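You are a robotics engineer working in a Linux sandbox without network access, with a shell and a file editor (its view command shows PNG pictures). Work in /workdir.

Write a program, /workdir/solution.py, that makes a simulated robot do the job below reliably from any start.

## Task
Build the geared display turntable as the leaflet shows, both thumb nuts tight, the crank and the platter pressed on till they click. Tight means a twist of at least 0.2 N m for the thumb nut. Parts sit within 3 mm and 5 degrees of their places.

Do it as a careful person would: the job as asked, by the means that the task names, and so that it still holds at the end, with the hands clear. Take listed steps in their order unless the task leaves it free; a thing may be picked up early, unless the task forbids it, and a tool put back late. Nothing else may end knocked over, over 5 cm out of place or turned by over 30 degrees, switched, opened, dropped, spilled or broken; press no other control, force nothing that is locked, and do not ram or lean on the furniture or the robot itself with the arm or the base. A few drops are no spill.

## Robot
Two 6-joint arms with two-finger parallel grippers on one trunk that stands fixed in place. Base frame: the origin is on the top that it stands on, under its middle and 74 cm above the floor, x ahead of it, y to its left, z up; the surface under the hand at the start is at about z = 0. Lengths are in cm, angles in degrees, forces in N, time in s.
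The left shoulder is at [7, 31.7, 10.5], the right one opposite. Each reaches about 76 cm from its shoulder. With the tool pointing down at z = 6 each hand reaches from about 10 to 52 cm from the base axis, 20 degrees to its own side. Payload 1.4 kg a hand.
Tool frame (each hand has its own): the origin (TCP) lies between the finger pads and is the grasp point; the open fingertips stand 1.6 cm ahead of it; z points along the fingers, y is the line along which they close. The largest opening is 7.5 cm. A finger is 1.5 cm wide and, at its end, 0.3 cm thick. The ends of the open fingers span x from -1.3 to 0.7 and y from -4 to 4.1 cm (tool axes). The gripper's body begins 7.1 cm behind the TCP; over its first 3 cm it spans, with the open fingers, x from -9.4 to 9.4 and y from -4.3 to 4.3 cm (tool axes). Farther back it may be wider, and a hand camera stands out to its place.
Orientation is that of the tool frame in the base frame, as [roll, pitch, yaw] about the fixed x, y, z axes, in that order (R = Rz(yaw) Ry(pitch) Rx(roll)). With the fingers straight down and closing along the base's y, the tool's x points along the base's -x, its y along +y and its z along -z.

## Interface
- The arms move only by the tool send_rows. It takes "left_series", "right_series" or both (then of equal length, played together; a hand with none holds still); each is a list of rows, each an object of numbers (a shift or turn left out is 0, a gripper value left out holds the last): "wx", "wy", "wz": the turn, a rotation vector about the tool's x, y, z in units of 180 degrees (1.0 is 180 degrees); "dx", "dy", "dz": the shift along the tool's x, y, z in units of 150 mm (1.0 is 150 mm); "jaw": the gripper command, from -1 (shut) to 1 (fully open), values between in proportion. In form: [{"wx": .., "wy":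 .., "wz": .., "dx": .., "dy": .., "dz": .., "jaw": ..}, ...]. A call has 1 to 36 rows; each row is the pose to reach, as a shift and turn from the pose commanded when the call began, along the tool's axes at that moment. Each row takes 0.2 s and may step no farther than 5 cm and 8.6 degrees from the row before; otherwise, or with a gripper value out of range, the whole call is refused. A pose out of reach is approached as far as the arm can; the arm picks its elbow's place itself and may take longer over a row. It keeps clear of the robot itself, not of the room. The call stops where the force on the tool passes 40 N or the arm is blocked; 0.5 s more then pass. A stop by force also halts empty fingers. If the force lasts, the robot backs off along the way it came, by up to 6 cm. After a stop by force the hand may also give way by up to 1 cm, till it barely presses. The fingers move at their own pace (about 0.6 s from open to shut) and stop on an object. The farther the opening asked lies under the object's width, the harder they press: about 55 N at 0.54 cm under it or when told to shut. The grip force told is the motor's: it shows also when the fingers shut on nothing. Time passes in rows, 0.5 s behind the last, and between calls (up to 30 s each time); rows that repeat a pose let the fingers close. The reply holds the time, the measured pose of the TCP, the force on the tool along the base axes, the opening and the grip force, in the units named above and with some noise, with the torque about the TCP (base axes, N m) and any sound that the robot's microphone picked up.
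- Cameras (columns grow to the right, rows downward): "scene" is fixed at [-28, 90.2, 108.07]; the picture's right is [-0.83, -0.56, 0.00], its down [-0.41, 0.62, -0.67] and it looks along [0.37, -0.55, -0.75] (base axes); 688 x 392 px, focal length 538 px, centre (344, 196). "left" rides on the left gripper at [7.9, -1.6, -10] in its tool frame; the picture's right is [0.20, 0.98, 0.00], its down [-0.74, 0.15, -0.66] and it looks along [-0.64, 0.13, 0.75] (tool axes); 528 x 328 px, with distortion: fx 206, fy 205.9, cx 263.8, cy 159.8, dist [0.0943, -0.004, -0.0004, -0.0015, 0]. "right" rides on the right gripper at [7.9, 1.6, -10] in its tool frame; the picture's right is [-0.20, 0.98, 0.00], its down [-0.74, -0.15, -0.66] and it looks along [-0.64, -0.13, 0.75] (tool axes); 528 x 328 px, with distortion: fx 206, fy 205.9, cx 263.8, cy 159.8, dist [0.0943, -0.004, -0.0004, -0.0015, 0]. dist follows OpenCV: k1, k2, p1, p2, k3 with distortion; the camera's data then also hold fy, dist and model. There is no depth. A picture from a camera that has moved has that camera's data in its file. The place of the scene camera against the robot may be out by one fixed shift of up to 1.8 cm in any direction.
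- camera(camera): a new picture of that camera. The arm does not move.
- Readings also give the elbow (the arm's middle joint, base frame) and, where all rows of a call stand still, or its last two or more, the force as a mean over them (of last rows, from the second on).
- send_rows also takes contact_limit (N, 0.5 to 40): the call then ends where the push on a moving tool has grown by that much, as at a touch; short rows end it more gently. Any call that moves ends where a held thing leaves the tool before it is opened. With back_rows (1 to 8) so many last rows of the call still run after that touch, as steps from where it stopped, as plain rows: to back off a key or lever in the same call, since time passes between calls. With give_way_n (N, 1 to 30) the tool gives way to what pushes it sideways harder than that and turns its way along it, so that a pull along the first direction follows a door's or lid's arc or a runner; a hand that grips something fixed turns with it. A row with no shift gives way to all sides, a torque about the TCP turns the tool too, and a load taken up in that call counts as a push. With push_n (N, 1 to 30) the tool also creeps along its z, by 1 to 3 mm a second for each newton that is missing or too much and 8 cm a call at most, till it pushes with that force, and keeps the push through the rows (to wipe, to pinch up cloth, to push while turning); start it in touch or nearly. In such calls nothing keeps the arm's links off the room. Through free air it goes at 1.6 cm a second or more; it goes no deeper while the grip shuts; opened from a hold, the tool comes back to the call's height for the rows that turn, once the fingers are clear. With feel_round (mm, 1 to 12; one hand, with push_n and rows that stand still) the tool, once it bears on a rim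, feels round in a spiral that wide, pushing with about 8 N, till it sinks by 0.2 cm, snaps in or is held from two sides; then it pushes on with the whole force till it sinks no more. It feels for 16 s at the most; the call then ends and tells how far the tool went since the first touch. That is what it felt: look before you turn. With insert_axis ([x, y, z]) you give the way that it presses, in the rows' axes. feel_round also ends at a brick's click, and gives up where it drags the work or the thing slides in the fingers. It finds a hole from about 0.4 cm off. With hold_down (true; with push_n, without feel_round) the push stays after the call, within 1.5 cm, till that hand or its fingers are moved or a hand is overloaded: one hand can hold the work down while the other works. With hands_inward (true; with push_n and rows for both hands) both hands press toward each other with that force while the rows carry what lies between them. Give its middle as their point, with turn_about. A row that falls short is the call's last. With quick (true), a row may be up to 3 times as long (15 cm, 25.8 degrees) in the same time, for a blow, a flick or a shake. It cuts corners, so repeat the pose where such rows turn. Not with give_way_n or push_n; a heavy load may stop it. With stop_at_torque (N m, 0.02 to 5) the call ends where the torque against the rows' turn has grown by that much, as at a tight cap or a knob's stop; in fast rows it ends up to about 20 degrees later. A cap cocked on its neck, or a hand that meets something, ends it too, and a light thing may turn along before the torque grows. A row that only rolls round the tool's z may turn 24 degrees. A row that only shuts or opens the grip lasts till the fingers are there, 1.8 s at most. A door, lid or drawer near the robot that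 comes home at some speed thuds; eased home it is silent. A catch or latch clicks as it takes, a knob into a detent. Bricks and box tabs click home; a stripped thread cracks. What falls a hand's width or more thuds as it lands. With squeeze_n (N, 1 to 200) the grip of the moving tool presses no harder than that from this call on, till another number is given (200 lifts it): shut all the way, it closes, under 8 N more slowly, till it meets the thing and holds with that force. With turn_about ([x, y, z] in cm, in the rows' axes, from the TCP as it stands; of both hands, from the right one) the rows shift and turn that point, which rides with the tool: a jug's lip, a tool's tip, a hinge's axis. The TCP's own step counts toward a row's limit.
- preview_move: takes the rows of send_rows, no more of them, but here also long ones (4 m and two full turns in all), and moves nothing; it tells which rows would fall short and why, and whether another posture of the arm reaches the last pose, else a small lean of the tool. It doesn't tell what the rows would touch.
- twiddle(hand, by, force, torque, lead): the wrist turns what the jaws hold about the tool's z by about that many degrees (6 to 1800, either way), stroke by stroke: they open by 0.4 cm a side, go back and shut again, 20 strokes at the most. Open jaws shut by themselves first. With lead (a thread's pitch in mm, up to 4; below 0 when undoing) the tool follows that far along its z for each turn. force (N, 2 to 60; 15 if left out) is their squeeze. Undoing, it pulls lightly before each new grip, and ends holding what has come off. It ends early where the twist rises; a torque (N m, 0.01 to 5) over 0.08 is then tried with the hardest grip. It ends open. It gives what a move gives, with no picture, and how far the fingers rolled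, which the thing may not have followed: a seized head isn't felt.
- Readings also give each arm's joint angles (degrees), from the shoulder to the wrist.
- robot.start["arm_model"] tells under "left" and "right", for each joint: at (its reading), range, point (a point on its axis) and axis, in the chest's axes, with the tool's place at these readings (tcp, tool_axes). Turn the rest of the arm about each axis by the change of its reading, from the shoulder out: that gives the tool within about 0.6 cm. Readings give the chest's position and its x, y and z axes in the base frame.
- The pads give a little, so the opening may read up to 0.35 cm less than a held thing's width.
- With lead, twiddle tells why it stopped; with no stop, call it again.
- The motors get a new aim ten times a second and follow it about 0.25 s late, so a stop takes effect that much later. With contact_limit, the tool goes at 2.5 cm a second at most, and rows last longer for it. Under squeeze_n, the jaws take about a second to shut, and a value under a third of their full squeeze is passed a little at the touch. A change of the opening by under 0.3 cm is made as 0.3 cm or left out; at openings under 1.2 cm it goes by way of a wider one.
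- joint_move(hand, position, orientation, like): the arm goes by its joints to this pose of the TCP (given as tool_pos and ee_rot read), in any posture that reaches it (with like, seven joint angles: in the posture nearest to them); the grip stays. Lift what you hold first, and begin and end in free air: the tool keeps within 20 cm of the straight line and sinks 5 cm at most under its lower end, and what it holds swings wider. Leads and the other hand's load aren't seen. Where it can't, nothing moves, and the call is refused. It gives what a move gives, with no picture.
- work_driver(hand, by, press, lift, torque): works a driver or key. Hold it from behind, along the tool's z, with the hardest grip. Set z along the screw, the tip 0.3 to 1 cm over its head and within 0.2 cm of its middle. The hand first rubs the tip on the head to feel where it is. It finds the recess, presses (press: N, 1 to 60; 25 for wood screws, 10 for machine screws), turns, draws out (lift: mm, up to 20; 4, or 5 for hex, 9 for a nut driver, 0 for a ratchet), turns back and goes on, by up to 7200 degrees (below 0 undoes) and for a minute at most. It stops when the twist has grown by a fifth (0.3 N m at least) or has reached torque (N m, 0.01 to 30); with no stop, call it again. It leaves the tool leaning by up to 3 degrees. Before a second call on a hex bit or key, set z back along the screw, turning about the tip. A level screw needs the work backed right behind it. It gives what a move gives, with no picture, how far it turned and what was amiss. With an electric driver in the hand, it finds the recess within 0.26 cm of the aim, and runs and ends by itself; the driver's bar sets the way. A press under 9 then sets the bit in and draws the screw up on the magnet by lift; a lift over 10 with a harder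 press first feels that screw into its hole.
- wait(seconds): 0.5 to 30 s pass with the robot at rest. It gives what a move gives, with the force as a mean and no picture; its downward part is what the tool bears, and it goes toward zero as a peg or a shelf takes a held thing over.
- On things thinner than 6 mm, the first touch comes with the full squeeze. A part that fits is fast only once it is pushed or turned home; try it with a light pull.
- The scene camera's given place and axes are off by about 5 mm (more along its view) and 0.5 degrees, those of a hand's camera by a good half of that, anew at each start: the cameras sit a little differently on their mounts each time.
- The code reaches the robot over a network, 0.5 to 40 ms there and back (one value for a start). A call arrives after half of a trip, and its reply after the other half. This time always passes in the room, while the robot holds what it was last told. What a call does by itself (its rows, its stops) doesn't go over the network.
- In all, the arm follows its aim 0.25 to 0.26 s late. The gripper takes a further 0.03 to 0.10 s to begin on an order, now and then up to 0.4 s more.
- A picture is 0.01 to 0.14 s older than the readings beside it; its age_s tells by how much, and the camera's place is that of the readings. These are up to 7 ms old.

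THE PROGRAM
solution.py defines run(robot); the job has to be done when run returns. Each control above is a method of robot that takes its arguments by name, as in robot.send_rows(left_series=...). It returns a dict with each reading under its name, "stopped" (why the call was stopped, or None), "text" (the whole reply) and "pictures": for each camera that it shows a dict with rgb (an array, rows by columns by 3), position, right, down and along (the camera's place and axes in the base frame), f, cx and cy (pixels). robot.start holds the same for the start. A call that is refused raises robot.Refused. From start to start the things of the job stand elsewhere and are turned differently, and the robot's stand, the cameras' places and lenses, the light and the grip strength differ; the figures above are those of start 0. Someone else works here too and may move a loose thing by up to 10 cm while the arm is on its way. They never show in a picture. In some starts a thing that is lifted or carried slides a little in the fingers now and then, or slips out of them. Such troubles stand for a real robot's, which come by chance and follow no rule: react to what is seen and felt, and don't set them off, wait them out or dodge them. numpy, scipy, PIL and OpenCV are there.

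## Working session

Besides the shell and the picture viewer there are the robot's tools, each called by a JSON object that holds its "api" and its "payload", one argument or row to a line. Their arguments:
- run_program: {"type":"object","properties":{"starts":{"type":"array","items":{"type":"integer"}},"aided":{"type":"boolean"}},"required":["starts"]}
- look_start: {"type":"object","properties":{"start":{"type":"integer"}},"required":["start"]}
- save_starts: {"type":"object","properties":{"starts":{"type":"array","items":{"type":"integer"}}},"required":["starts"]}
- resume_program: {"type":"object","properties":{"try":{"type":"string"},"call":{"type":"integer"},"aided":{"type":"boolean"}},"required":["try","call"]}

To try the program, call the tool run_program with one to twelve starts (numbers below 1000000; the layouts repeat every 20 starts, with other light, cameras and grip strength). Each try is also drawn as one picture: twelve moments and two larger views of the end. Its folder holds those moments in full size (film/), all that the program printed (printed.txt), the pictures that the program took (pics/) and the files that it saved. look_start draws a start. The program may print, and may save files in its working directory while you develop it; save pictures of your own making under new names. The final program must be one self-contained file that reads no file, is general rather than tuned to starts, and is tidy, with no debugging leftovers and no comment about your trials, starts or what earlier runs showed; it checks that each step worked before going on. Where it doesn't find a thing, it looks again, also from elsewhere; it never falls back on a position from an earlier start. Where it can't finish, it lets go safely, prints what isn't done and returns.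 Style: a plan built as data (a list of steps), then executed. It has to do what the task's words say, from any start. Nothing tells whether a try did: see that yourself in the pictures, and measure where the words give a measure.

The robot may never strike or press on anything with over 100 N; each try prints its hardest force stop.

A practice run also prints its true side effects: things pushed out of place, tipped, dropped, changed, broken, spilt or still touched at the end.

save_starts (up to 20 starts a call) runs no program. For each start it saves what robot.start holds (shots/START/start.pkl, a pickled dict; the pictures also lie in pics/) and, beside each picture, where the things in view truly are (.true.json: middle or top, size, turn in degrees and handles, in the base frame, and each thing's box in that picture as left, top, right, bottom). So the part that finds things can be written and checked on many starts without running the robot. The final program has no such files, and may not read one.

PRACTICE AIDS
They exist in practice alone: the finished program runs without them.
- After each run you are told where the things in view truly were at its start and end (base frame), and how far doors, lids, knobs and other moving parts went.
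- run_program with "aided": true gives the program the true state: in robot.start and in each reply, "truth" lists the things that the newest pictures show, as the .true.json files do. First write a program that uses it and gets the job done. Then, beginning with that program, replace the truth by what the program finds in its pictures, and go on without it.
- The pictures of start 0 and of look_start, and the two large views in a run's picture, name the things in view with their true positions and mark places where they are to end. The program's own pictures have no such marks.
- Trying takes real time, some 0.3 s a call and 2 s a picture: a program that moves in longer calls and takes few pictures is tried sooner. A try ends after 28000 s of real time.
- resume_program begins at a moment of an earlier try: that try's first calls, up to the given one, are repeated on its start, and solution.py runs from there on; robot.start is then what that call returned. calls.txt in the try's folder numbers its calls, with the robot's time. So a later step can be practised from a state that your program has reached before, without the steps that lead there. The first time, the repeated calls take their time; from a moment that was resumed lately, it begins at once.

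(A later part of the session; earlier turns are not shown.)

```bash
cd /workdir && cat src/f_belief.py src/g_motion.py
```

```text
# ---------------------------------------------------------------- where things truly are

class Belief:
    """Kalman filter over what the arms' readings miss and where the base and trays stand."""

    def __init__(self):
        self.x, self.P = np.zeros(0), np.zeros((0, 0))

    def add(self, mean, deviation):
        mean, deviation = np.broadcast_arrays(mean, deviation)
        self.x, self.P = np.r_[self.x, mean], block_diag(self.P, np.diag(deviation ** 2.0))
        return slice(len(self.x) - len(mean), len(self.x))

    def reset(self, where, mean, covariance):
        self.x[where], self.P[where], self.P[:, where] = mean, 0, 0
        self.P[where, where] = covariance

    def loosen(self, where, deviation):
        self.P[where, where] += np.diag(np.square(deviation))

    def fade(self, where, keep, deviation):
        self.x[where] *= keep
        self.P[where] *= keep[:, None]
        self.P[:, where] *= keep
        self.loosen(where, deviation * np.sqrt(1 - keep ** 2))

    def update(self, observe, noise):
        """observe() gives the miss of a measurement and its slope at the present state."""
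        prior = self.x.copy()
        for _ in range(3):
            miss, H = observe()
            gain = self.P @ H.T @ np.linalg.inv(H @ self.P @ H.T + noise)
            self.x[:] = prior + gain @ (miss + H @ (self.x - prior))
        rest = np.eye(len(prior)) - gain @ H
        self.P = rest @ self.P @ rest.T + gain @ noise @ gain.T


class Fixture:
    """The base or a tray: it stands level on the table."""

    def __init__(self, belief, bodies):
        self.belief, self.shapes, self.name = belief, bodies, bodies[0].name
        self.size = bodies[0].solids[0].corners().max(0)[:2]
        self.state, self.known = belief.add(0.0, np.ones(3)), False

    @property
    def T(self):
        x, y, yaw = self.belief.x[self.state]
        return pose((x, y, 0), yawed(yaw))

    def bodies(self):
        return [shape.at(self.T) for shape in self.shapes]

    def covers(self, point, margin=0.0):
        own = (np.asarray(point)[..., :2] - self.T[:2, 3]) @ self.T[:2, :2]
        return (abs(own) - self.size).max(-1) < margin

    def may_have_moved(self, shift, degrees):
        self.belief.loosen(self.state, (shift, shift, degrees))


class Part:
    """A loose part; it rides on a fixture or in a hand. amends is what the latest pictures add to the hand's pose."""

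    amends = np.eye(4)

    def __init__(self, name, kind):
        self.name, self.kind, self.carrier, self.local = name, kind, None, np.eye(4)
        self.fitted, self.grip = False, None

    @property
    def T(self):
        return self.amends @ self.carrier.T @ self.local

    def put(self, T, carrier=None):
        self.carrier = carrier or self.carrier
        self.local, self.amends = inverse(self.carrier.T) @ T, np.eye(4)

    def body(self, T=None):
        return self.kind.body.at(self.T if T is None else T, self.name)


class Hand(Arm):
    """An arm in true coordinates: its readings are corrected by the belief."""

    PLAY = 0.12         # degrees that a joint lies off for no known reason
    LOAD = (-4, 0, -14)

    def __init__(self, link, side, belief):
        self.belief, self.flank = belief, np.zeros(6)
        super().__init__(link, side)
        self.lens = View(link.reading['pictures'][side])
        self.told_mount = inverse(self.chain.tool(self.q)) @ self.lens.told
        self.offsets = belief.add(0.0, np.array([1.6, 1.5, 1.5, 2.2, 2.2, 2.5]))
        self.sag = belief.add(np.array([0, 0.4, 0.6, 0.2, 0.2, 0]), np.array([0.01, 0.4, 0.6, 0.4, 0.3, 0.01]))
        self.backlash = belief.add(np.array([0.14, 0, 0, 0.05, 0.05, 0.08]), np.array([0.06, 0.04, 0.04, 0.1, 0.1, 0.1]))
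        self.play = belief.add(0.0, np.full(6, self.PLAY))
        self.mounting = belief.add(0.0, np.r_[[0.3] * 3, [0.3 * DEG] * 3])
        self.pictured, self.gains = self.q.copy(), np.ones(3)

    def read(self):
        before = self.q
        super().read()
        self.flank = np.clip(self.flank + (self.q - before) / 0.15, -1, 1)

    def lever(self, q):
        return -self.chain.jacobian(q, self.LOAD)[1][2] / DEG / 30

    def true_joints(self, q):
        x = self.belief.x
        return q + x[self.offsets] + x[self.sag] * self.lever(q) - x[self.backlash] * self.flank + x[self.play]

    def tool(self, q):
        return self.chain.tool(self.true_joints(q))

    def room(self, q):
        """Degrees left to the nearest joint limit, as read or in truth."""
        return min(self.chain.room(q), self.chain.room(self.true_joints(q)))

    @property
    def T(self):
        return self.tool(self.q)

    @property
    def mount(self):
        return nudged(self.told_mount, self.belief.x[self.mounting])

    def joints_for(self, T, near=None):
        """The readings at which the tool is truly at T, or None."""
        if near is None:
            out = bearing(T[:3, 3] - 4.5 * T[:3, 0] - 18 * T[:3, 2] - self.shoulder)
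            sign = np.sign(self.chain.axes[0, 2])
            near = np.array([sign * out, 25, 74, 75, 90, sign * wrapped(out - bearing(T[:3, 1]) + 90)])
        true = self.chain.solve(T, near)
        if true is None:
            return None
        q = 2 * true - self.true_joints(true)
        return q + true - self.true_joints(q)

    def camera(self, fixture):
        """The camera's pose, and its twist against a fixture per unit of each state."""
        T, J = self.chain.jacobian(self.true_joints(self.q), self.mount[:3, 3])
        camera, H = T @ self.mount, np.zeros((6, len(self.belief.x)))
        H[:, self.offsets] = H[:, self.play] = J
        H[:, self.sag], H[:, self.backlash] = J * self.lever(self.q), -J * self.flank
        H[:, self.mounting] = np.kron(np.eye(2), T[:3, :3])
        H[:, fixture.state] = -np.c_[np.eye(6)[:, :2], np.r_[np.cross(UP, camera[:3, 3] - fixture.T[:3, 3]), UP] * DEG]
        return camera, H

    def picture(self):
        view = View(self.link.call('camera', camera=self.side)['pictures'][self.side])
        moved = abs(self.q - self.pictured)
        self.belief.fade(self.play, 0.98 * np.exp(-moved / 3 - moved.max() / 15), self.PLAY)
        self.pictured = self.q.copy()
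        view.T, view.hand, view.width = self.T @ self.mount, self, self.width
        view.balance(self.gains)
        return view

    def shell(self, *postures):
        """The whole arm in these postures: as it truly is, and as the robot's own guard takes it to be."""
        return [np.vstack([np.vstack([b.fingers[::5] + (0, 0, 0, 0.4), *b[1:]])
                           for b in (self.balls(q, FULL_OPENING, told) for q in postures)]) for told in (False, True)]

    def keeps_off(self, q, shell):
        """The room, beyond what is needed, between this arm and the other's shell."""
        return min(apart(own, other) - need for own, other, need in zip(self.shell(q), shell, (1.5, 4.8)))

    def balls(self, q, width, told=False):
        """Balls (x, y, z, radius) that cover the fingers, the hand, the wrist and the arm."""
        T, joints, _ = self.chain.links(q if told else self.true_joints(q))
        fingers = np.vstack([(FINGER_POINTS + (0, width / 2, 0)) * (1, side, 1) for side in (-1, 1)])
        foot = np.r_[joints[0, :2], 4]

        def along(a, b, radius):
            return np.c_[np.linspace(a, b, int(norm(b - a) / 4) + 2), np.full(int(norm(b - a) / 4) + 2, radius)]

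        return Balls(np.c_[apply(T, fingers), np.zeros(len(fingers))], np.c_[apply(T, HAND_BALLS[:, :3]), HAND_BALLS[:, 3]],
                     np.vstack([along(joints[3], joints[4], 4), along(joints[4], joints[5], 4), along(joints[2], joints[3], 4.5)]),
                     np.vstack([along(foot, joints[1], 4.5), along(joints[1], joints[2], 3.3)]))


Balls = namedtuple('Balls', 'fingers hand forearm upper_arm')


def apart(a, b):
    return (norm(a[:, None, :3] - b[:, :3]) - a[:, 3:] - b[:, 3]).min()


# ---------------------------------------------------------------- moving about

SAFE_HEIGHT = 13.5


def attitude(heading, pitch=0.0):
    """Fingers down, the camera looking toward heading; pitch swings the fingers that way too."""
    return yawed(heading) @ turn((0, -pitch * DEG, 0)) @ DOWN


def raised(T, height=SAFE_HEIGHT):
    return shifted(T, UP * max(0.0, height - T[2, 3]))


class Table:
    """The two hands and all that is known to stand around them."""

    def __init__(self, robot):
        self.link, self.belief = Link(robot), Belief()
        self.hands = {side: Hand(self.link, side, self.belief) for side in ('left', 'right')}
        self.base = Fixture(self.belief, BASE)
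        self.trays = {'left': Fixture(self.belief, GEAR_TRAY), 'right': Fixture(self.belief, PLATTER_TRAY)}
        self.fixtures = [*self.trays.values(), self.base]
        self.parts = []

    def other(self, hand):
        return self.hands['left' if hand.side == 'right' else 'right']

    def standing(self, but=None):
        """The bodies of everything on the table."""
        return [body for fixture in self.fixtures if fixture.known for body in fixture.bodies()] + \
            [part.body() for part in self.parts if isinstance(part.carrier, Fixture) and part is not but]

    def leaflet(self):
        """The leaflet leans back somewhere behind the trays; this is the nearest that it can be."""
        edges = [apply(f.T, f.shapes[0].solids[0].corners())[:, 0].max() for f in self.fixtures if f.known]
        return max(edges + [39.0]) + 1.5

    def surroundings(self, hand, but=None):
        """A function that tells how far the fingers, and the rest of the arm, stay clear at given joints."""
        things, wall = self.standing(but) + [MAST], self.leaflet()

        def clearance(q, width):
            balls = hand.balls(q, width)
            near = np.vstack([balls.fingers, balls.hand, balls.forearm])
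            room = near[:, 2].copy()
            for body in things:
                if (norm(near[:, :3] - apply(body.T, body.middle)) - near[:, 3]).min() < body.reach + 2:
                    room = np.minimum(room, body.distance(near[:, :3]))
            room = np.minimum(room, (wall + 0.45 * near[:, 2] - near[:, 0]) * 0.91) - near[:, 3]
            count = len(balls.fingers)
            return room[:count].min(), min(room[count:].min(), apart(balls.hand, balls.upper_arm))

        return clearance

    def line(self, hand, T, step=2.0, start=None):
        """Joint readings along the straight way of the tool to T."""
        q = hand.q if start is None else start
        origin = hand.tool(q)
        way = gap(T, origin)
        count = int(max(norm(way[:3]) / step, norm(way[3:]) / DEG / 6)) + 1
        path = []
        for k in range(1, count + 1):
            q = hand.joints_for(nudged(origin, way * k / count), q)
            if q is None or hand.chain.room(q) < -1:
                raise Trouble('the %s hand cannot reach there' % hand.side)
            path.append(q)
        return path

    def swing(self, hand, start, goal, step=3.0):
        """Joint readings from start to goal that never dip below the straight way's height."""
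        heights = hand.tool(start)[2, 3], hand.tool(goal)[2, 3]
        length = max(norm(hand.tool(start)[:3, 3] - hand.tool(goal)[:3, 3]) / step, abs(goal - start).max() / 6.5)
        path = []
        for share in np.linspace(0, 1, int(length * 1.3) + 3)[1:]:
            share -= 0.3 * np.sin(2 * np.pi * share) / (2 * np.pi)
            q = start + (goal - start) * share
            T, height = hand.tool(q), np.interp(share, (0, 1), heights)
            higher = hand.joints_for(raised(T, height), q) if T[2, 3] < height - 0.3 else q
            path.append(q if higher is None else higher)
        return path

    def above(self, hand, T, near=None):
        """Joint readings at a safe height over T, or None; the fingers swing outward if the arm is short."""
        axis = unit(np.cross(T[:3, 3] - hand.shoulder, UP))
        for swing, need in ((0, 4), (7, 4), (14, 4), (21, 2), (0, 0), (10, 0)):
            q = hand.joints_for(nudged(raised(T), np.r_[0, 0, 0, axis * swing * DEG]), near)
            if q is not None and hand.room(q) > need:
                return q
        return None

    def route(self, hand, T):
        """Up, across and down again to T."""
        low = hand.T[2, 3] < SAFE_HEIGHT - 0.5
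        start, goal = self.above(hand, hand.T, hand.q) if low else hand.q, self.above(hand, T)
        if start is None or goal is None:
            raise Trouble('the %s hand cannot reach there' % hand.side)
        up = self.line(hand, hand.tool(start)) if low else [start]
        return up, self.swing(hand, start, goal), self.line(hand, T, start=goal)

    def move(self, hand, path, **options):
        stopped = hand.follow(path, **options)
        if stopped:
            raise Trouble('the %s hand was stopped: %s' % (hand.side, stopped))

    def go(self, hand, T, **options):
        """Takes the hand to T; the other one makes way first if it has to."""
        if hand.astray:
            self.move(hand, self.route(hand, T)[0])
            hand.pin_aim()
        way, other = sum(self.route(hand, T), []), self.other(hand)
        shell = other.shell(other.q)
        if min(hand.keeps_off(q, shell) for q in way) < 1:
            self.park(other)
        self.move(hand, way, **options)

    def park(self, hand):
        side = np.sign(hand.shoulder[1])
        T = pose((25, 43 * side, SAFE_HEIGHT), attitude(33 * side, 12))
        if norm(gap(T, hand.T)) > 3:
            self.move(hand, sum(self.route(hand, T), []))
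```

```bash
cd /workdir && cat src/h_seeing.py
```

```text
# ---------------------------------------------------------------- finding things

CELL = 0.5
GROUND = np.stack(np.meshgrid(np.arange(0, 52, CELL), np.arange(-56, 62, CELL), [0.8], indexing='ij'), -1)[:, :, 0]
WOOD = COLOUR[PAINT['wood']]


def from_above(view):
    """The table's colours on the ground grid, and how much each cell's is worth."""
    points = GROUND.reshape(-1, 3)
    seen = view.shows(points).reshape(GROUND.shape[:2])
    seen = cv2.erode(seen.astype(np.uint8), np.ones((5, 5)), borderValue=1)
    return sample(view.rgb, view.project(GROUND)), seen * np.clip((55 - norm(GROUND - view.eye)) / 25, 0, 1) ** 2


def white_balance(views):
    """Gains that give the table, which fills most of the pictures, its usual hue."""
    colours = np.vstack([rgb[(worth > 0.3) & (GROUND[..., 0] < 42)] for rgb, worth in map(from_above, views)])
    colours = colours[(colours.max(1) < 245) & (colours.max(1) > 70)]
    warmth = colours[:, 0] / colours[:, 2].clip(1)
    wood = colours[warmth > np.percentile(warmth, 40)]
    gains = np.median(WOOD / wood.clip(1) * (wood.sum(1) / WOOD.sum())[:, None], 0)
    return gains / gains.mean()


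def ground_map(views):
    """Per cell: how unlike wood it is, how dark, how red and how blue; and how well it was seen."""
    total, weight = 0, 0
    for rgb, worth in map(from_above, views):
        if not worth.any():
            continue
        hue, light = tint(rgb), rgb.sum(-1)
        warmth = hue[..., 0] - hue[..., 2]
        burnt = np.clip((rgb.max(-1) - 235) / 20, 0, 1)
        unlike = np.clip((np.maximum(72 - 45 * burnt - warmth, warmth - 170)) / 40, 0, 1)
        woody = (worth * (1 - unlike) + 1e-4).astype(np.float32)
        usual = cv2.GaussianBlur(light * woody, (0, 0), 12) / cv2.GaussianBlur(woody, (0, 0), 12)
        marks = [unlike, np.clip((0.8 - light / usual) / 0.25, 0, 1) * unlike,
                 np.clip((hue[..., 0] - hue[..., 1] - 90) / 90, 0, 1), np.clip((-warmth - 70) / 90, 0, 1)]
        total, weight = total + np.stack(marks, -1) * worth[..., None], weight + worth
    return (total / (weight[..., None] + 1e-6)).astype(np.float32), np.clip(weight * 4, 0, 1).astype(np.float32)


def ground_places(marks, seen, fixture, allowed, count=2):
    """The likeliest (x, y, yaw) of a fixture on the ground map."""
    offsets = np.stack(np.meshgrid(*[np.arange(-17, 17.1, CELL)] * 2, [0], indexing='ij'), -1)[:, :, 0]
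    is_base, found = fixture.name == 'base', []

    def mean(image, mask):
        return cv2.filter2D(image * seen, -1, (mask / mask.sum()).astype(np.float32), borderType=cv2.BORDER_CONSTANT)

    for yaw in np.arange(0, 360 if is_base else 180, 4):
        own = (offsets @ yawed(yaw))[..., :2]
        out = (abs(own) - fixture.size).max(-1)
        inside, rim, outside = out < -0.4, (out < -0.4) & (out > -2.5), (out > 0.4) & (out < 2)
        if is_base:
            score = mean(marks[..., 1] - 0.3, rim) + mean(0.6 - marks[..., 1], outside) + mean(marks[..., 0] - 0.5, inside)
            for x, k in ((RED_X, 2), (BLUE_X, 3)):
                score += np.clip(mean(marks[..., k] - marks[..., 5 - k], norm(own - (x, 0)) < 1.7), -0.1, 0.1)
        else:
            light = marks[..., 0] - marks[..., 1] * (1 - marks[..., 2] - marks[..., 3])
            score = mean(light - 0.5, rim) + mean(0.5 - light, outside) + mean(light - 0.5, inside)
        score[~allowed] = -9
        k = np.unravel_index(score.argmax(), score.shape)
        found.append((score[k], np.r_[GROUND[k][:2], yaw]))
    places = []
    for score, place in sorted(found, key=lambda f: -f[0]):
        if all(norm(place[:2] - p[:2]) > 4 or abs(wrapped(place[2] - p[2], 360 if is_base else 180)) > 25 for _, p in places):
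            places.append((score, place))
    return places[:count]


def likeness(colour, rgb):
    """0 to 1: how much each pixel looks like a paint."""
    hue, light = tint(rgb), rgb.sum(-1)
    red, warmth = hue[..., 0] - hue[..., 1], hue[..., 0] - hue[..., 2]
    usual = np.median(light)
    measure = {'red': (red - 100) / 90, 'blue': (-warmth - 70) / 90,
               'yellow': np.minimum(hue[..., 1] - hue[..., 2] - 85, 170 - red) / 60,
               'black': np.minimum((0.5 - light / usual) / 0.15, (90 - abs(warmth)) / 40),
               'white': (light / usual - 0.6) * np.clip((130 - abs(warmth)) / 70, 0, 1)}
    return np.clip(measure[colour], 0, 1)


def spots(spot, views, around, floor, count=6):
    """Places within 24 cm of around where the pictures agree on a disc of that colour and size, the best first."""
    steps = np.arange(-24, 24.1, 0.25)
    grid = np.stack(np.meshgrid(around[0] + steps, around[1] + steps, [floor + spot.height], indexing='ij'), -1)[:, :, 0]
    radius = np.hypot(*np.meshgrid(*[np.arange(-20, 21) * 0.25] * 2))
    inside = (radius < spot.radius - 0.1) & (radius > spot.radius - 1.3)
    outside = (radius > spot.radius + 0.15) & (radius < spot.radius + 0.8)
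    kernel = (inside / inside.sum() - outside / outside.sum()).astype(np.float32)
    total, weight = 0, 0.15
    for view in views:
        coarse = view.shows(grid[::4, ::4].reshape(-1, 3)).reshape(grid[::4, ::4].shape[:2])
        seen = cv2.resize(cv2.erode(coarse.astype(np.float32), np.ones((2, 2))), grid.shape[1::-1])
        like = sample(likeness(spot.colour, view.rgb).astype(np.float32), view.project(grid))
        worth = seen * np.minimum(1, 25 / norm(grid - view.eye)) ** 2
        total, weight = total + like * worth, weight + worth
    score = cv2.filter2D((total / weight).astype(np.float32), -1, kernel)
    peaks = np.argwhere((score == cv2.dilate(score, np.ones((7, 7)))) & (score > 0.04))
    return [grid[i, j, :2] for i, j in sorted(peaks, key=lambda k: -score[tuple(k)])[:count]]


def turned_to_match(part, T, views, around):
    """T turned about its z so that the part's teeth, or its handle, lie as the pictures show them."""
    kind = part.kind
    if kind is CRANK:
        turns = [T @ pose(rotation=yawed(a)) for a in range(0, 360, 10)]
        handle = kind.body.solids[-1]
        levels = [(*handle.at, z) for z in np.linspace(handle.z0 + 0.2, handle.z1 - 0.1, 4)]
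        return min(turns, key=lambda U: sum((sample(v.rgb, v.project(apply(U, levels))).max(-1)).sum() for v in views))
    angles, yaws = np.arange(0, 360, 1.5) * DEG, np.arange(-90, 90, 0.25) * DEG
    agreement = -1e-3 * abs(yaws)
    for toothed in kind.wheels:
        radius, teeth, wave = np.mean(toothed.radii), 2 * np.pi / toothed.pitch, 0
        ring = apply(T, np.c_[radius * np.cos(angles), radius * np.sin(angles), np.full(len(angles), toothed.z1 + 0.02)])
        for view in views:
            seen = view.shows(ring, around + [kind.plain.at(T)])
            if seen.sum() > 20:
                vivid = np.ptp(sample(view.rgb, view.project(ring[seen])), axis=-1)
                wave = wave + (vivid - vivid.mean()) @ np.exp(1j * teeth * (angles[seen] - toothed.first))
        agreement = agreement + np.cos(teeth * yaws - np.angle(wave)) * (wave != 0)
    return T @ pose(rotation=yawed(yaws[agreement.argmax()] / DEG))


class Eyes(Table):
    """Finds the base, the trays and the parts with the hands' cameras."""

    NOISE = np.diag(np.r_[[0.025] * 3, [0.07 * DEG] * 3] ** 2)

    def with_hands(self, view, hand):
        other, to_camera = self.other(hand), inverse(hand.mount)
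        view.riding = hand_bodies(to_camera, hand.width) + \
            [part.body(to_camera @ part.local) for part in self.parts if part.carrier is hand]
        view.passing = hand_bodies(other.T, other.width) + [part.body() for part in self.parts if part.carrier is other]
        return view

    def snap(self, hand):
        view = self.with_hands(hand.picture(), hand)
        view.anchor = None
        return view

    def marks(self, fixture):
        """What places a camera against a fixture: its own edges and those of the parts fitted to it."""
        return fixture.bodies() + [part.body() for part in self.parts if part.fitted and part.carrier is fixture]

    def look(self, hand, fixture):
        """A picture whose camera is placed by the fixture in it; view.anchor is None if that failed."""
        view = self.snap(hand)
        for search in (False, True):
            view.T, H = hand.camera(fixture)
            spread = H @ self.belief.P @ H.T + self.NOISE
            if search:
                wide = spread_of((0.8, 0.8, 0.3), (0.7, 0.7, 4), lever=view.eye - fixture.T[:3, 3])
                spread = spread + wide @ wide.T
            if self.anchor(view, fixture, np.linalg.cholesky(spread), enough=0.72 + search):
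                break
        return view

    def anchor(self, view, fixture, root, enough=2.0):
        """Fits the camera to a fixture and tells the belief."""
        start = view.T
        fit = Fitter([view], self.standing(), root, marks=self.marks(fixture)).run(3, enough)
        if fit.share < 0.5 or fit.found < 22:
            view.T = start
            return False
        relative = inverse(fixture.T) @ fit.T
        noise = np.linalg.inv(fit.certainty * (1 if fixture is self.base else 0.15) + np.diag(np.r_[[1 / 20] * 3, [1.0] * 3] ** 2)) + self.NOISE

        def observe():
            camera, H = view.hand.camera(fixture)
            return gap(fixture.T @ relative, camera), H

        miss, H = observe()
        if miss @ np.linalg.solve(H @ self.belief.P @ H.T + noise, miss) > 40:
            fixture.may_have_moved(1.0, 5.0)
            self.belief.loosen(view.hand.play, np.full(6, 0.2))
        self.belief.update(observe, noise)
        H = observe()[1]
        view.anchor, view.relative, view.doubt = fixture, relative, H @ self.belief.P @ H.T + self.NOISE
        view.fit = fit
        view.T = fixture.T @ relative
        return True

    def fit_mount(self, hand, views):
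        """Finds where the camera truly sits from the fingers in its pictures."""
        own = [copy.copy(view) for view in views]
        for view in own:
            view.T, view.riding, view.passing = hand.told_mount, [], []
        fingers = Body('fingers', [s.moved((0, side * views[0].width / 2, 0)) for side in (-1, 1) for s in FINGERS[side].solids])
        fit = Fitter(own, [PALM], spread_of(0.3, 0.25, lever=-hand.told_mount[:3, 3]), body=fingers).run(3)
        if fit.share > 0.5:
            self.belief.reset(hand.mounting, gap(inverse(fit.T) @ hand.told_mount, hand.told_mount),
                              np.diag(np.r_[[0.04] * 3, [0.15 * DEG] * 3] ** 2))

    def sweep(self, hand):
        """Pictures of the hand's half of the table."""
        side, views = np.sign(hand.shoulder[1]), []
        for x, y, heading in ((27, 31, 0), (25, 33, 70), (27, 39, -70), (25, 25, -80), (24, 14, -30), (24, 9, -85)):
            self.go(hand, pose((x, side * y, 16), attitude(side * heading, 5)), opening=FULL_OPENING)
            views.append(self.snap(hand))
        self.park(hand)
        return views

    def viewpoint(self, hand, target, heading, pitch, distance, pixel=(0, -0.27)):
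        """The tool's pose that puts target at a place in the picture (in focal lengths from its centre)."""
        R = attitude(heading, pitch)
        eye = np.asarray(target) - distance * R @ hand.mount[:3, :3] @ unit((*pixel, 1))
        return pose(eye - R @ hand.mount[:3, 3], R)

    def visit(self, hand, target, swings=(0, 50, -50)):
        """Takes the camera to see target from several sides; yields at each."""
        for swing in swings:
            for distance, pitch, less in itertools.product((29, 26, 23), (8, 20, 32), (1, 0.5)):
                T = self.viewpoint(hand, target, bearing(target - hand.shoulder) + swing * less, pitch, distance)
                q = hand.joints_for(T)
                if q is not None and hand.chain.room(q) > 3 and T[2, 3] > 11 and \
                        min(self.surroundings(hand)(q, FULL_OPENING)) > 2.5:
                    self.go(hand, T, opening=FULL_OPENING)
                    yield
                    break

    def settle_on(self, view, fixture, places):
        """Takes the first of some rough places for a fixture that bears a close fit."""
        start, fits = view.T, []
        for place in places:
            view.T, T = start, pose((*place[:2], 0), yawed(place[2]))
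            marks = [shape.at(T) for shape in fixture.shapes]
            fit = Fitter([view], marks, spread_of((0.7, 0.7, 1.2), 2.5, lever=view.eye - T[:3, 3]), marks=marks).run(3)
            fits.append((fit.found * fit.share, fit, place))
        _, fit, place = max(fits, key=lambda f: f[0])
        view.T = start
        if fit.share < 0.58 or fit.found < 40:
            return False
        self.belief.reset(fixture.state, place, np.diag([25.0, 25.0, 100.0]))
        view.T, fixture.known = fit.T, True
        return self.anchor(view, fixture, spread_of(0.5, 1.5), enough=0)

    def free_ground(self, fixture, side=0):
        allowed = (GROUND[..., 0] > 8) & (GROUND[..., 0] < 42) & (GROUND[..., 1] * side >= 0)
        for other in self.fixtures:
            if other.known and other is not fixture:
                allowed &= ~other.covers(GROUND, 2)
        return allowed

    def find_fixture(self, hand, fixture, views):
        """Picks a fixture out of overview pictures and studies it from several sides."""
        side = 0 if fixture is self.base else hand.shoulder[1]
        allowed, fixture.known = self.free_ground(fixture, side), False
        overview = ground_map(views)
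        for _ in range(3):
            rough = ground_places(*overview, fixture, allowed)[0][1]
            studied, near = [], allowed & (norm(GROUND[..., :2] - rough[:2]) < 7)
            allowed = allowed & ~near
            for _ in self.visit(hand, np.r_[rough[:2], 1]):
                if fixture.known:
                    view = self.look(hand, fixture)
                else:
                    view = self.snap(hand)
                    places = [p for _, p in ground_places(*ground_map([view]), fixture, near)]
                    if fixture is not self.trays['right']:
                        places += [p + (0, 0, 180) for p in places]
                    self.settle_on(view, fixture, places)
                studied.append(view)
            if fixture.known:
                return [view for view in studied if view.anchor]
        raise Trouble('the %s was not found' % fixture.name)

    def fit_part(self, part, views, T, root, thorough=True, slip=None):
        """Fits a part to pictures; thorough also searches around T and for the way it is turned."""
        around = self.standing(but=part)
        if thorough and (part.kind.wheels or part.kind is CRANK):
            rough = Fitter(views, around, root, body=part.kind.plain.at(T, part.name), slip=slip).run(2).T
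            T = turned_to_match(part, rough, views, around)
            root = np.linalg.cholesky(root @ root.T + np.diag([0, 0, 0, 0, 0, (3 * DEG) ** 2]))
            return Fitter(views, around, root, body=part.body(T), slip=slip).run(0)
        return Fitter(views, around, root, body=part.body(T), slip=slip).run(3, 2.0 if thorough else 0.6)

    def floor_at(self, point):
        if any(tray.covers(point, -0.2) for tray in self.trays.values()):
            return TRAY_FLOOR
        return PLATE_TOP if self.base.covers(point, -0.2) else 0.0

    def find_part(self, part, views):
        """Looks for a standing part in these pictures; tells whether it was found."""
        kind, tray = part.kind, self.trays[part.kind.side]
        if kind is BRIDGE:
            guesses = [tray.T @ pose(rotation=yawed(a)) @ pose(BRIDGE_REST, yawed(b)) for a in (0, 180) for b in (0, 180)]
            root = spread_of((0.25, 0.2, 0.1), (0.5, 0.3, 0.7), tray.T[:3, :3])
        else:
            taken = [other.T[:2, 3] for other in self.parts if other is not part and isinstance(other.carrier, Fixture)]
            places = [p for p in spots(kind.spot, views, tray.T[:3, 3], TRAY_FLOOR, 8)
                      if all(norm(p - q) > 1.3 for q in taken) and p[0] < self.leaflet() + 6 and not self.base.covers(p, -3)]
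            guesses = [pose((*p, self.floor_at(p))) for p in places[:4]]
            root = spread_of((0.35, 0.35, 0.12), (3, 3, 0.5))
        best, most = None, 0
        for T in guesses:
            fits = [self.fit_part(part, [view], T, root) for view in views]
            worth = sum(max(0, fit.share - 0.5) * min(fit.found, 45) for fit in fits)
            if worth > most:
                best, most = max(fits, key=lambda fit: (fit.share - 0.4) * min(fit.found, 45)), worth
            if most > 14 and kind is not BRIDGE:
                break
        if most < 4:
            return False
        part.put(best.T, tray)
        part.fit = best
        return True

    def survey(self):
        """Finds the base, the trays and the parts."""
        for hand in self.hands.values():
            self.park(hand)
        sweeps = {side: self.sweep(hand) for side, hand in self.hands.items()}
        for side, hand in self.hands.items():
            hand.gains = white_balance(sweeps[side])
            for view in sweeps[side]:
                view.balance(hand.gains)
            self.fit_mount(hand, sweeps[side][::2])
        for side, hand in self.hands.items():
            if self.base.known:
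                for _ in self.visit(hand, self.base.T[:3, 3] + UP):
                    self.look(hand, self.base)
            else:
                self.find_fixture(hand, self.base, sweeps['left'] + sweeps['right'])
            studied = self.find_fixture(hand, self.trays[side], sweeps[side])
            self.park(hand)
            for view in studied:
                view.T = view.anchor.T @ view.relative
            for part in self.parts:
                if part.kind.side == side and part.kind is not AXLE:
                    self.find_part(part, studied)
        if any(part.kind is BRIDGE and part.local[1, 3] > 0 for part in self.parts):
            self.belief.x[self.trays['right'].state][2] += 180
            for part in self.parts:
                if part.carrier is self.trays['right']:
                    part.local = pose(rotation=yawed(180)) @ part.local
        for part, place in zip([p for p in self.parts if p.kind is AXLE], RACK_PLACES):
            part.carrier, part.local = self.trays['left'], pose(place)
```

```bash
cd /workdir && cat src/i_handling.py src/j_plan.py dev.py
```

```text
# ---------------------------------------------------------------- picking and placing

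PAD = np.array([0.1, 0.0, 1.6])     # where a gripped part's axis leaves the fingertips
Grip = namedtuple('Grip', 'hand point pitch taking placing')


def grasp_pose(point, T, heading, pitch):
    """The tool's pose with its fingertips at a point of a part that stands at T."""
    R = attitude(heading - bearing(T[:3, 0]), pitch)
    return T @ pose(point + UP * 0.5 * abs(np.sin(pitch * DEG)) - R @ PAD, R)


def levelled(T):
    return pose(T[:3, 3], yawed(bearing(T[:3, 0])))


def opening_for(kind):
    return kind.width + 1.4


class Handling(Eyes):
    """Takes parts from the trays and brings them onto their seats."""

    def ease(self, hand, part, tool, clearance, spare=0):
        """How well the hand can work at this pose and rise from it: 6 at best, -inf if it cannot."""
        low = hand.joints_for(tool)
        room = 0 if low is None else min(hand.room(low), hand.chain.range[5, 1] - abs(low[5]) - spare)
        high = self.above(hand, tool, low) if room > 1 else None
        if high is None:
            return -np.inf
        fingers, rest = clearance(low, opening_for(part.kind))
        rest = min(rest, clearance(high, opening_for(part.kind))[1])
        if fingers < 0.05 or rest < 0.4:
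            return -np.inf
        return min(fingers, 0.5) * 5 + min(rest, 1.5) + min(room, 12) / 6 - max(0, 4 - room)

    def best_heading(self, hand, part, T, point, pitch, choices, spare=0):
        """The worth of the best of some (heading, cost) for a grip on a part at T, and that heading."""
        clearance, best = self.surroundings(hand, but=part), (-np.inf, 0.0)
        for heading, cost in sorted(choices, key=lambda choice: choice[1]):
            if best[0] > 6 - cost:
                break
            best = max(best, (self.ease(hand, part, grasp_pose(point, T, heading, pitch), clearance, spare) - cost, heading))
        return best

    def round_grip(self, hand, part, start, seat, pitch):
        def around(T):
            return [(bearing(T[:3, 3] - hand.shoulder) + swing, abs(swing) / 150) for swing in range(-105, 106, 15)]

        point = part.kind.grasp
        placing = self.best_heading(hand, part, seat, point, pitch, around(seat), 15 * bool(part.kind.wheels))
        taking = self.best_heading(hand, part, start, point, pitch, around(start)) if np.isfinite(placing[0]) else placing
        return taking[0] + placing[0], Grip(hand, point, pitch, taking[1], placing[1])

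    def bridge_grip(self, hand, part, start, seat, pitch):
        """The bridge is gripped across; the fingers may come a little askew and square it as they shut."""
        options = []
        for way, (point, drawback) in itertools.product((0, 180), BRIDGE_GRASPS):
            placing = self.best_heading(hand, part, seat, point, pitch, [(bearing(seat[:3, 0]) + way, drawback)])
            skews = [(bearing(start[:3, 0]) + way + skew, abs(skew) / 6) for skew in range(-12, 13, 4)]
            taking = self.best_heading(hand, part, start, point, pitch, skews) if np.isfinite(placing[0]) else placing
            options.append((taking[0] + placing[0], Grip(hand, point, pitch, taking[1], placing[1])))
        return max(options, key=lambda option: option[0])

    def plan_grip(self, part, start, seat, pitches=(0, 10, 20, 30, -10, 40)):
        """The best grip that serves both to take the part at start and to seat it, and its worth."""
        choose = self.bridge_grip if part.kind is BRIDGE else self.round_grip
        best = (-np.inf, None)
        for pitch in pitches:
            if best[0] > 10.5 - abs(pitch) / 12:
                break
            for hand in self.hands.values():
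                worth, grip = choose(hand, part, start, seat, pitch)
                best = max(best, (worth - abs(pitch) / 12, grip), key=lambda option: option[0])
        return best

    def upright(self, part):
        return part.T if lean(part.T) > 2.5 else levelled(part.T)

    def refit_standing(self, hand, part, spread, thorough):
        """Looks at a standing part from the hand; tells whether it is where it was thought to be."""
        view = self.look(hand, part.carrier)
        T = part.T
        root = spread_of((spread, spread, 0.12), (2.5, 2.5, 2.5 if part.kind.wheels or part.kind is BRIDGE else 0.5))
        if part.kind is AXLE:
            root = spread_of((spread / 2, spread / 2, 0.1), (1, 1, 0.5))
        fit = self.fit_part(part, [view], T, root, thorough)
        part.fit = fit
        if fit.share < 0.5 or fit.found < 14:
            return False
        part.put(hand.T @ hand.mount @ inverse(view.T) @ fit.T)
        return True

    def pick(self, part, grip):
        hand, opening = grip.hand, opening_for(part.kind)

        def tool(lift=0.0):
            T = self.upright(part)
            return shifted(grasp_pose(grip.point, T, grip.taking, grip.pitch), T[:3, 2] * lift)

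        above = part.kind.height - grip.point[2] + 1.2
        self.go(hand, tool(above + 2.5), opening=opening + 2)
        if not self.refit_standing(hand, part, 0.4, True):
            raise Trouble('the %s is not where it was' % part.name)
        self.move(hand, self.line(hand, tool(above), 1.0), opening=opening)
        self.refit_standing(hand, part, 0.15, False)
        self.move(hand, self.line(hand, tool(), 0.6))
        self.refit_standing(hand, part, 0.1, False)
        hand.settle(hand.joints_for(tool(), hand.q), TIPS, across=0.06, height=0.08)
        local = inverse(hand.T) @ part.T
        hand.send([hand.aim] * 3, opening=0)
        if not -0.6 < hand.width - part.kind.width < 0.3:
            raise Trouble('the fingers missed the %s' % part.name)
        up = part.T[:3, 2]
        part.carrier, part.grip = hand, grip
        part.local = self.between_pads(part, local)
        self.move(hand, self.line(hand, shifted(hand.T, up * 1.8), 0.3), learn=False, rest=0)

    @staticmethod
    def between_pads(part, local):
        """A part's pose in the tool's frame once the pads have centred and squared it."""
        grasp = apply(local, part.grip.point)
        R = turn(np.cross(local[:3, 2], unit(local[:3, 2] * (1, 0, 1)))) @ local[:3, :3]
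        if part.kind is BRIDGE:
            R = turn(np.cross(R[:, 0], unit(R[:, 0] * (1, 0, 1)))) @ R
        return pose(grasp * (1, 0, 1) - R @ part.grip.point, R)

    def post(self, watcher, part, target, busy):
        """Takes the free hand to where its camera best complements the working one; returns its way there."""
        worker = self.other(watcher)
        busy = worker.shell(*busy)
        clearance, around = self.surroundings(watcher), self.standing()
        own = target - (worker.T @ worker.mount)[:3, 3]

        def blur(sight, share=1.0):
            known = 1e-6 * np.eye(3)
            for way, weight in ((own, 2.0), (sight, share)):
                sideways = unit(np.cross(way, UP))
                upward = np.cross(sideways, unit(way))
                known = known + weight / (way @ way) * (np.outer(sideways, sideways) + 0.12 * np.outer(upward, upward))
            return (np.diag(np.linalg.inv(known)) @ (1, 1, 0.1)) ** 0.5

        outward, options = bearing(target - watcher.shoulder), []
        for swing, pitch, distance, across in itertools.product(range(-75, 76, 25), (5, 20, 35, 50), (18, 22, 26, 31), (-0.7, 0, 0.7)):
            T = self.viewpoint(watcher, target, outward + swing, pitch, distance, (across, -0.25))
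            if T[2, 3] > 6 and apart(np.c_[apply(T, HAND_BALLS[:, :3]), HAND_BALLS[:, 3]], busy[0]) > 2:
                options.append((blur(target - (T @ watcher.mount)[:3, 3]) * (1 + abs(swing) / 600), T))
        view, chosen, least = self.with_hands(copy.copy(watcher.lens), watcher), None, np.inf
        view.passing = [body for body in view.passing if body.name != part.name]
        for hope, T in sorted(options, key=lambda o: o[0]):
            if hope > least:
                break
            q = watcher.joints_for(T)
            if q is None or watcher.chain.room(q) < 3 or min(clearance(q, watcher.width)) < 2 or watcher.keeps_off(q, busy) < 0.5:
                continue
            view.T = T @ watcher.mount
            edges = apply(part.T, part.body().outline(view.eye)[0])
            plate = apply(self.base.T, self.base.shapes[0].outline(view.eye)[0])
            share = view.shows(edges[::3]).mean() * view.shows(np.array([target]), around).mean()
            value = blur(target - view.eye, share ** 2 * min(1, view.shows(plate[::5]).mean() / 0.7) ** 2 + 1e-3)
            if value < least:
                try:
                    way = sum(self.route(watcher, T), [])
                except Trouble:
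                    continue
                if all(watcher.keeps_off(q, busy) > 0 for q in way):
                    chosen, least = way, value
        if chosen:
            back = chosen[-2::-1] + [watcher.q]
            self.move(watcher, chosen)
            return back
        return None

    def stereo(self, hands):
        views = [view for view in [self.look(hand, self.base) for hand in hands] if view.anchor]
        if not views:
            raise Trouble('the base is not where it was')
        for view in views:
            view.T = self.base.T @ view.relative
            self.with_hands(view, view.hand)
        return views

    @staticmethod
    def doubt_at(view, point, depth):
        """The covariance of where a view places a thing at point; its distance is the least sure."""
        carry, sight = carried(point - view.eye), np.r_[unit(point - view.eye), 0, 0, 0]
        return carry @ view.doubt @ carry.T + depth ** 2 * np.outer(sight, sight)

    def refit_held(self, hand, part, views, sure):
        """Finds how the part lies in the fingers and where it is over the base."""
        tool = views[-1].T @ inverse(hand.mount) if views[-1].hand is hand else hand.T
        T = tool @ self.between_pads(part, part.local)
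        axes = np.c_[np.cross(tool[:3, 1], T[:3, 2]), tool[:3, 1], T[:3, 2]]
        lever = T[:3, 3] - apply(tool, (0, 0, 1))
        spin = 0.5 if part.kind is BRIDGE else 2.0
        own = self.doubt_at(views[-1], T[:3, 3], 0.15)
        both = own + self.doubt_at(views[0], T[:3, 3], 0.3)
        for loose in (False, True)[not sure:]:
            root = spread_of((0.2, 0.04, 0.3), (0.6, 3, spin), axes, lever) if loose else \
                spread_of((0.05, 0.03, 0.06), (0.5, 0.7, spin / 2), axes, lever)
            fit = self.fit_part(part, views, T, root, loose, None if views[0].hand is hand else np.linalg.cholesky(both))
            if fit.share > 0.6:
                break
        part.fit = fit
        if fit.share < 0.4 or fit.found < 14:
            raise Trouble('the %s is not seen in the fingers' % part.name)
        part.local = inverse(tool) @ fit.T
        part.amends = nudged(fit.T, own @ np.linalg.solve(both, fit.slip)) @ inverse(hand.T @ part.local)
        return part.T

    def meshed(self, part, T):
        """T turned the least that lets the part's teeth pass between those of its neighbour."""
        for other in self.parts:
            if other.fitted and other.kind is DOUBLE_GEAR and part.kind.wheels:
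                own = part.kind.wheels[0]
                mate = next(w for w in other.kind.wheels if w.pitch != own.pitch)
                toward = bearing(other.T[:3, 3] - T[:3, 3]) * DEG
                places = [(angle - bearing(U[:3, 0]) * DEG - w.first) / w.pitch
                          for angle, U, w in ((toward, T, own), (toward + np.pi, other.T, mate))]
                return T @ pose(rotation=turn(UP * wrapped(sum(places) - 0.5, 1.0) * own.pitch))
        return T

    def refit_fitted(self, part, views):
        """Finds how a part on the base leans and is turned just now."""
        play = 0.3 if part.kind in (BRIDGE, SPACER, NUT) else 1.3
        root = spread_of((0.03, 0.03, 0.05), (play, play, 0.2 if part.kind is BRIDGE else 2))
        fit = self.fit_part(part, views, part.T, root, thorough=False)
        if fit.share > 0.55 and fit.found > 14:
            part.put(fit.T)

    def lined_up(self, part, spot):
        """Where the held part should be for its origin to lie at a spot of the base."""
        T, goal = part.T, self.base.T @ pose(spot)
        if part.kind is BRIDGE:
            return goal
        return self.meshed(part, pose(goal[:3, 3], turn(np.cross(T[:3, 2], UP)) @ T[:3, :3]))

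    def joints_to(self, part, spot):
        hand = part.carrier
        goal = hand.joints_for(self.lined_up(part, spot) @ inverse(part.T) @ hand.T, hand.q)
        if goal is None:
            raise Trouble('the %s cannot be brought to its place' % part.name)
        return goal

    def hover(self, part, spot, hole, height, across):
        """Brings the part to that height on the arc that leads through spot; tells whether it was there already."""
        hand, point = part.carrier, apply(part.local, hole)
        goal = self.joints_to(part, spot)
        goal[SHOULDER] += height / hand.chain.jacobian(goal, point)[1][2, SHOULDER]
        way, before = gap(hand.tool(goal), hand.T), hand.q
        if norm(way[:3]) > 0.4 or norm(way[3:]) > 2 * DEG:
            self.move(hand, self.line(hand, hand.tool(goal), 0.5))
        hand.settle(goal, point, across, spin=0.3 if part.kind is BRIDGE else 0.8 if part.kind.wheels else 4.0)
        return before is hand.q

    def watch(self, part, sure=True):
        """Looks at the held part over the base with both cameras."""
        views = self.stereo([self.other(part.carrier), part.carrier])
        self.refit_held(part.carrier, part, views, sure)
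        return views

    def sink(self, part, spot, force):
        """Lowers the held part along its pin to a spot; tells whether it got there."""
        hand = part.carrier
        if part.T[2, 3] - spot[2] > 0.4:
            goal = hand.tool(self.joints_to(part, spot + UP * 0.2))
            self.move(hand, self.line(hand, goal, 0.2), learn=False)
        return hand.bear_down(TIPS, part.T[2, 3] - spot[2], force)

    def plan_strokes(self, part, last):
        """The hand, pitch and falling headings of the longest clear stroke about a nut."""
        best = (-np.inf,)
        for hand, pitch in itertools.product((last, self.other(last)), (10, 20, 30)):
            cost = 40 * (hand is not last) + pitch
            if best[0] >= 180 - cost:
                continue
            clearance, T = self.surroundings(hand, but=part), levelled(part.T)
            headings = bearing(T[:3, 3] - hand.shoulder) + np.arange(114, -115, -6)
            eases = [self.ease(hand, part, grasp_pose(NUT.grasp, T, heading, pitch), clearance) for heading in headings]
            for count in range(31, 7, -1):
                spans = np.lib.stride_tricks.sliding_window_view(eases, count).min(1)
                if spans.max() > 3.5:
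                    first = (spans - 0.01 * abs(np.arange(len(spans)) - len(spans) // 2)).argmax()
                    best = max(best, (6 * (count - 1) - cost, hand, pitch, headings[first:first + count]), key=lambda b: b[0])
                    break
        if len(best) == 1:
            raise Trouble('no hand can turn the %s' % part.name)
        return best[1:]


# ---------------------------------------------------------------- the job

Entry = namedtuple('Entry', 'x height pin')     # where along a part and how high a hole meets its pin; the pin, if loose
Step = namedtuple('Step', 'name kind x seat entries finish')

PLAN = [
    Step('red axle', AXLE, RED_X, PLATE_TOP, [Entry(0, BUSH_TOP, None)], 'lower'),
    Step('yellow axle', AXLE, YELLOW_X, PLATE_TOP, [Entry(0, BUSH_TOP, None)], 'lower'),
    Step('blue axle', AXLE, BLUE_X, PLATE_TOP, [Entry(0, BUSH_TOP, None)], 'lower'),
    Step('yellow gear', DOUBLE_GEAR, YELLOW_X, BUSH_TOP, [Entry(0, AXLE_TOP, 'yellow axle')], 'lower'),
    Step('red gear', SMALL_GEAR, RED_X, BUSH_TOP, [Entry(0, AXLE_TOP, 'red axle')], 'lower'),
    Step('blue gear', TALL_GEAR, BLUE_X, BUSH_TOP, [Entry(0, AXLE_TOP, 'blue axle')], 'lower'),
    Step('first spacer', SPACER, -STUD_X, FOOT_TOP, [Entry(0, STUD_TOP, None)], 'lower'),
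    Step('second spacer', SPACER, STUD_X, FOOT_TOP, [Entry(0, STUD_TOP, None)], 'lower'),
    Step('bridge', BRIDGE, 0, BRIDGE_SEAT,
         [Entry(BLUE_X, 7.3, 'blue gear'), Entry(RED_X, 6.1, 'red gear'), Entry(0, STUD_TOP, None)], 'lower'),
    Step('first thumb nut', NUT, -STUD_X, 4.7, [Entry(0, STUD_TOP, None)], 'screw'),
    Step('second thumb nut', NUT, STUD_X, 4.7, [Entry(0, STUD_TOP, None)], 'screw'),
    Step('crank', CRANK, RED_X, 5.2, [Entry(0, 6.1, 'red gear')], 'press'),
    Step('platter', PLATTER, BLUE_X, 6.2, [Entry(0, 7.3, 'blue gear')], 'press'),
]


class Job(Handling):
    def part(self, name):
        return next(part for part in self.parts if part.name == name)

    def spot(self, step, entry):
        """Where on the base the part's origin is as a hole meets its pin."""
        spot = np.array([step.x, 0, entry.height])
        if entry.pin:
            pin = self.part(entry.pin)
            leaning = apply(pin.local, UP * pin.kind.height)[:2] - (step.x + entry.x, 0)
            spot[:2] += 0.7 * np.clip(leaning, -0.25, 0.25)
        return spot

    def approach(self, step, part):
        hand, grip, first = part.carrier, part.grip, step.entries[0]
        low = grasp_pose(grip.point, self.base.T @ pose((step.x, 0, step.seat)), grip.placing, grip.pitch)
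        self.go(hand, shifted(low, UP * (first.height + 2 - step.seat)))
        self.look(hand, self.base)
        busy = [hand.q, hand.joints_for(low, hand.q), self.above(hand, low, hand.q)]
        back = self.post(self.other(hand), part, apply(self.base.T, (step.x + first.x, 0, first.height)), busy)
        self.watch(part, sure=False)
        self.hover(part, self.spot(step, first), (first.x, 0, 0), 0.9, 0.08)
        return back

    def enter(self, step, part, entry):
        hand, hole = part.carrier, (entry.x, 0, 0)
        for attempt in range(3):
            for across in (0.03, 0.04, 0.05, 0.07):
                views = self.watch(part)
                if entry.pin and across == 0.03:
                    self.refit_fitted(self.part(entry.pin), views)
                if self.hover(part, self.spot(step, entry), hole, 0.3, across):
                    break
            hand.bear_down(apply(part.local, hole), apply(part.T, hole)[2] - entry.height + 0.35, 5)
            self.watch(part)
            if apply(part.T, hole)[2] < entry.height - 0.2:
                return
            self.move(hand, self.line(hand, shifted(hand.T, UP * 0.5), 0.3), learn=False)
        raise Trouble('the %s does not go on' % part.name)
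import pickle, os, time
class Recorder:
    """Wraps the robot: keeps every reply, and lets the program note things."""
    def __init__(s,robot): s.__dict__.update(r=robot,start=robot.start,Refused=robot.Refused,n=0,truth=[],f=open('calls.pkl','wb')); pickle.dump(robot.start,s.f); note(s,robot.start)
    def __getattr__(s,name):
        fn=getattr(s.r,name)
        def call(**kw):
            r=fn(**kw); s.n+=1; pickle.dump((name,kw,r),s.f); s.f.flush(); note(s,r); return r
        return call
def read(run):
    f=open(f'/workdir/runs/{run}/calls.pkl','rb'); out=[]
    while True:
        try: out.append(pickle.load(f))
        except (EOFError,pickle.UnpicklingError): return out[0],out[1:]
class Done(BaseException): pass
class Replay:
    class Refused(Exception): pass
    def __init__(s,run,n=0): s.start,s.calls=read(run); s.n=n; s.truth=[]; note(s,s.start)
    def __getattr__(s,name):
        def call(**kw):
            if s.n>=len(s.calls): raise Done()
            nm,k,r=s.calls[s.n]
            if nm!=name: raise Done(f'call {s.n}: {nm} recorded, {name} asked')
            s.n+=1; note(s,r); return r
        return call
import numpy as np
np.set_printoptions(precision=2, suppress=True, linewidth=200)
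NAMES={'base':'turntable base','crank':'hand crank'}
def truths(W):
    R=W.link.robot; return R.truth
def terr(W,name,T,mid):
    import core
    c=core.apply(T,mid); L=[t for t in W.link.robot.truth if t['name']==NAMES.get(name,name)]
    if not L: return None
    t=min(L,key=lambda t:np.linalg.norm(c-t['centre']))
    return np.r_[c-t['centre'],core.wrapped(core.bearing(T[:3,0])-t['yaw']),core.lean(T),t['tilt']]
def note(R,r):
    new=r.get('truth') or []
    R.truth=[t for t in getattr(R,'truth',[]) if not any(n['name']==t['name'] and (np.linalg.norm(np.subtract(n['centre'],t['centre']))<1.2 or t['name'] not in('axle','spacer','thumb nut')) for n in new)]+new
def _names():
    import core
    named={id(v):('core',k) for k,v in vars(core).items() if isinstance(v,(core.Kind,core.Body)) or k in('BASE','GEAR_TRAY','PLATTER_TRAY')}
    return named
def save(W,path):
    named=_names(); robot=W.link.robot
    class P(pickle.Pickler):
        def persistent_id(s,o): return ('robot',) if o is robot else named.get(id(o))
    with open(path,'wb') as f: P(f).dump((W,robot.n,robot.truth))
def restore(path,robot):
    import core
    core.Fit.__new__.__defaults__=(None,)
    class U(pickle.Unpickler):
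        def persistent_load(s,k): return robot if k[0]=='robot' else getattr(core,k[1])
    W,n,truth=U(open(path,'rb')).load(); robot.truth=truth; robot.base_n=n; return W
def berr(W,part,T=None):
    """error of a part against the base, by the truth"""
    import core
    R=W.link.robot; b=[t for t in R.truth if t['name']=='turntable base'][0]; B=core.pose((*b['centre'][:2],0),core.yawed(b['yaw']))
    return terr(W,part.kind.name,B@core.inverse(W.base.T)@(part.T if T is None else T),(0,0,part.kind.height/2))
```

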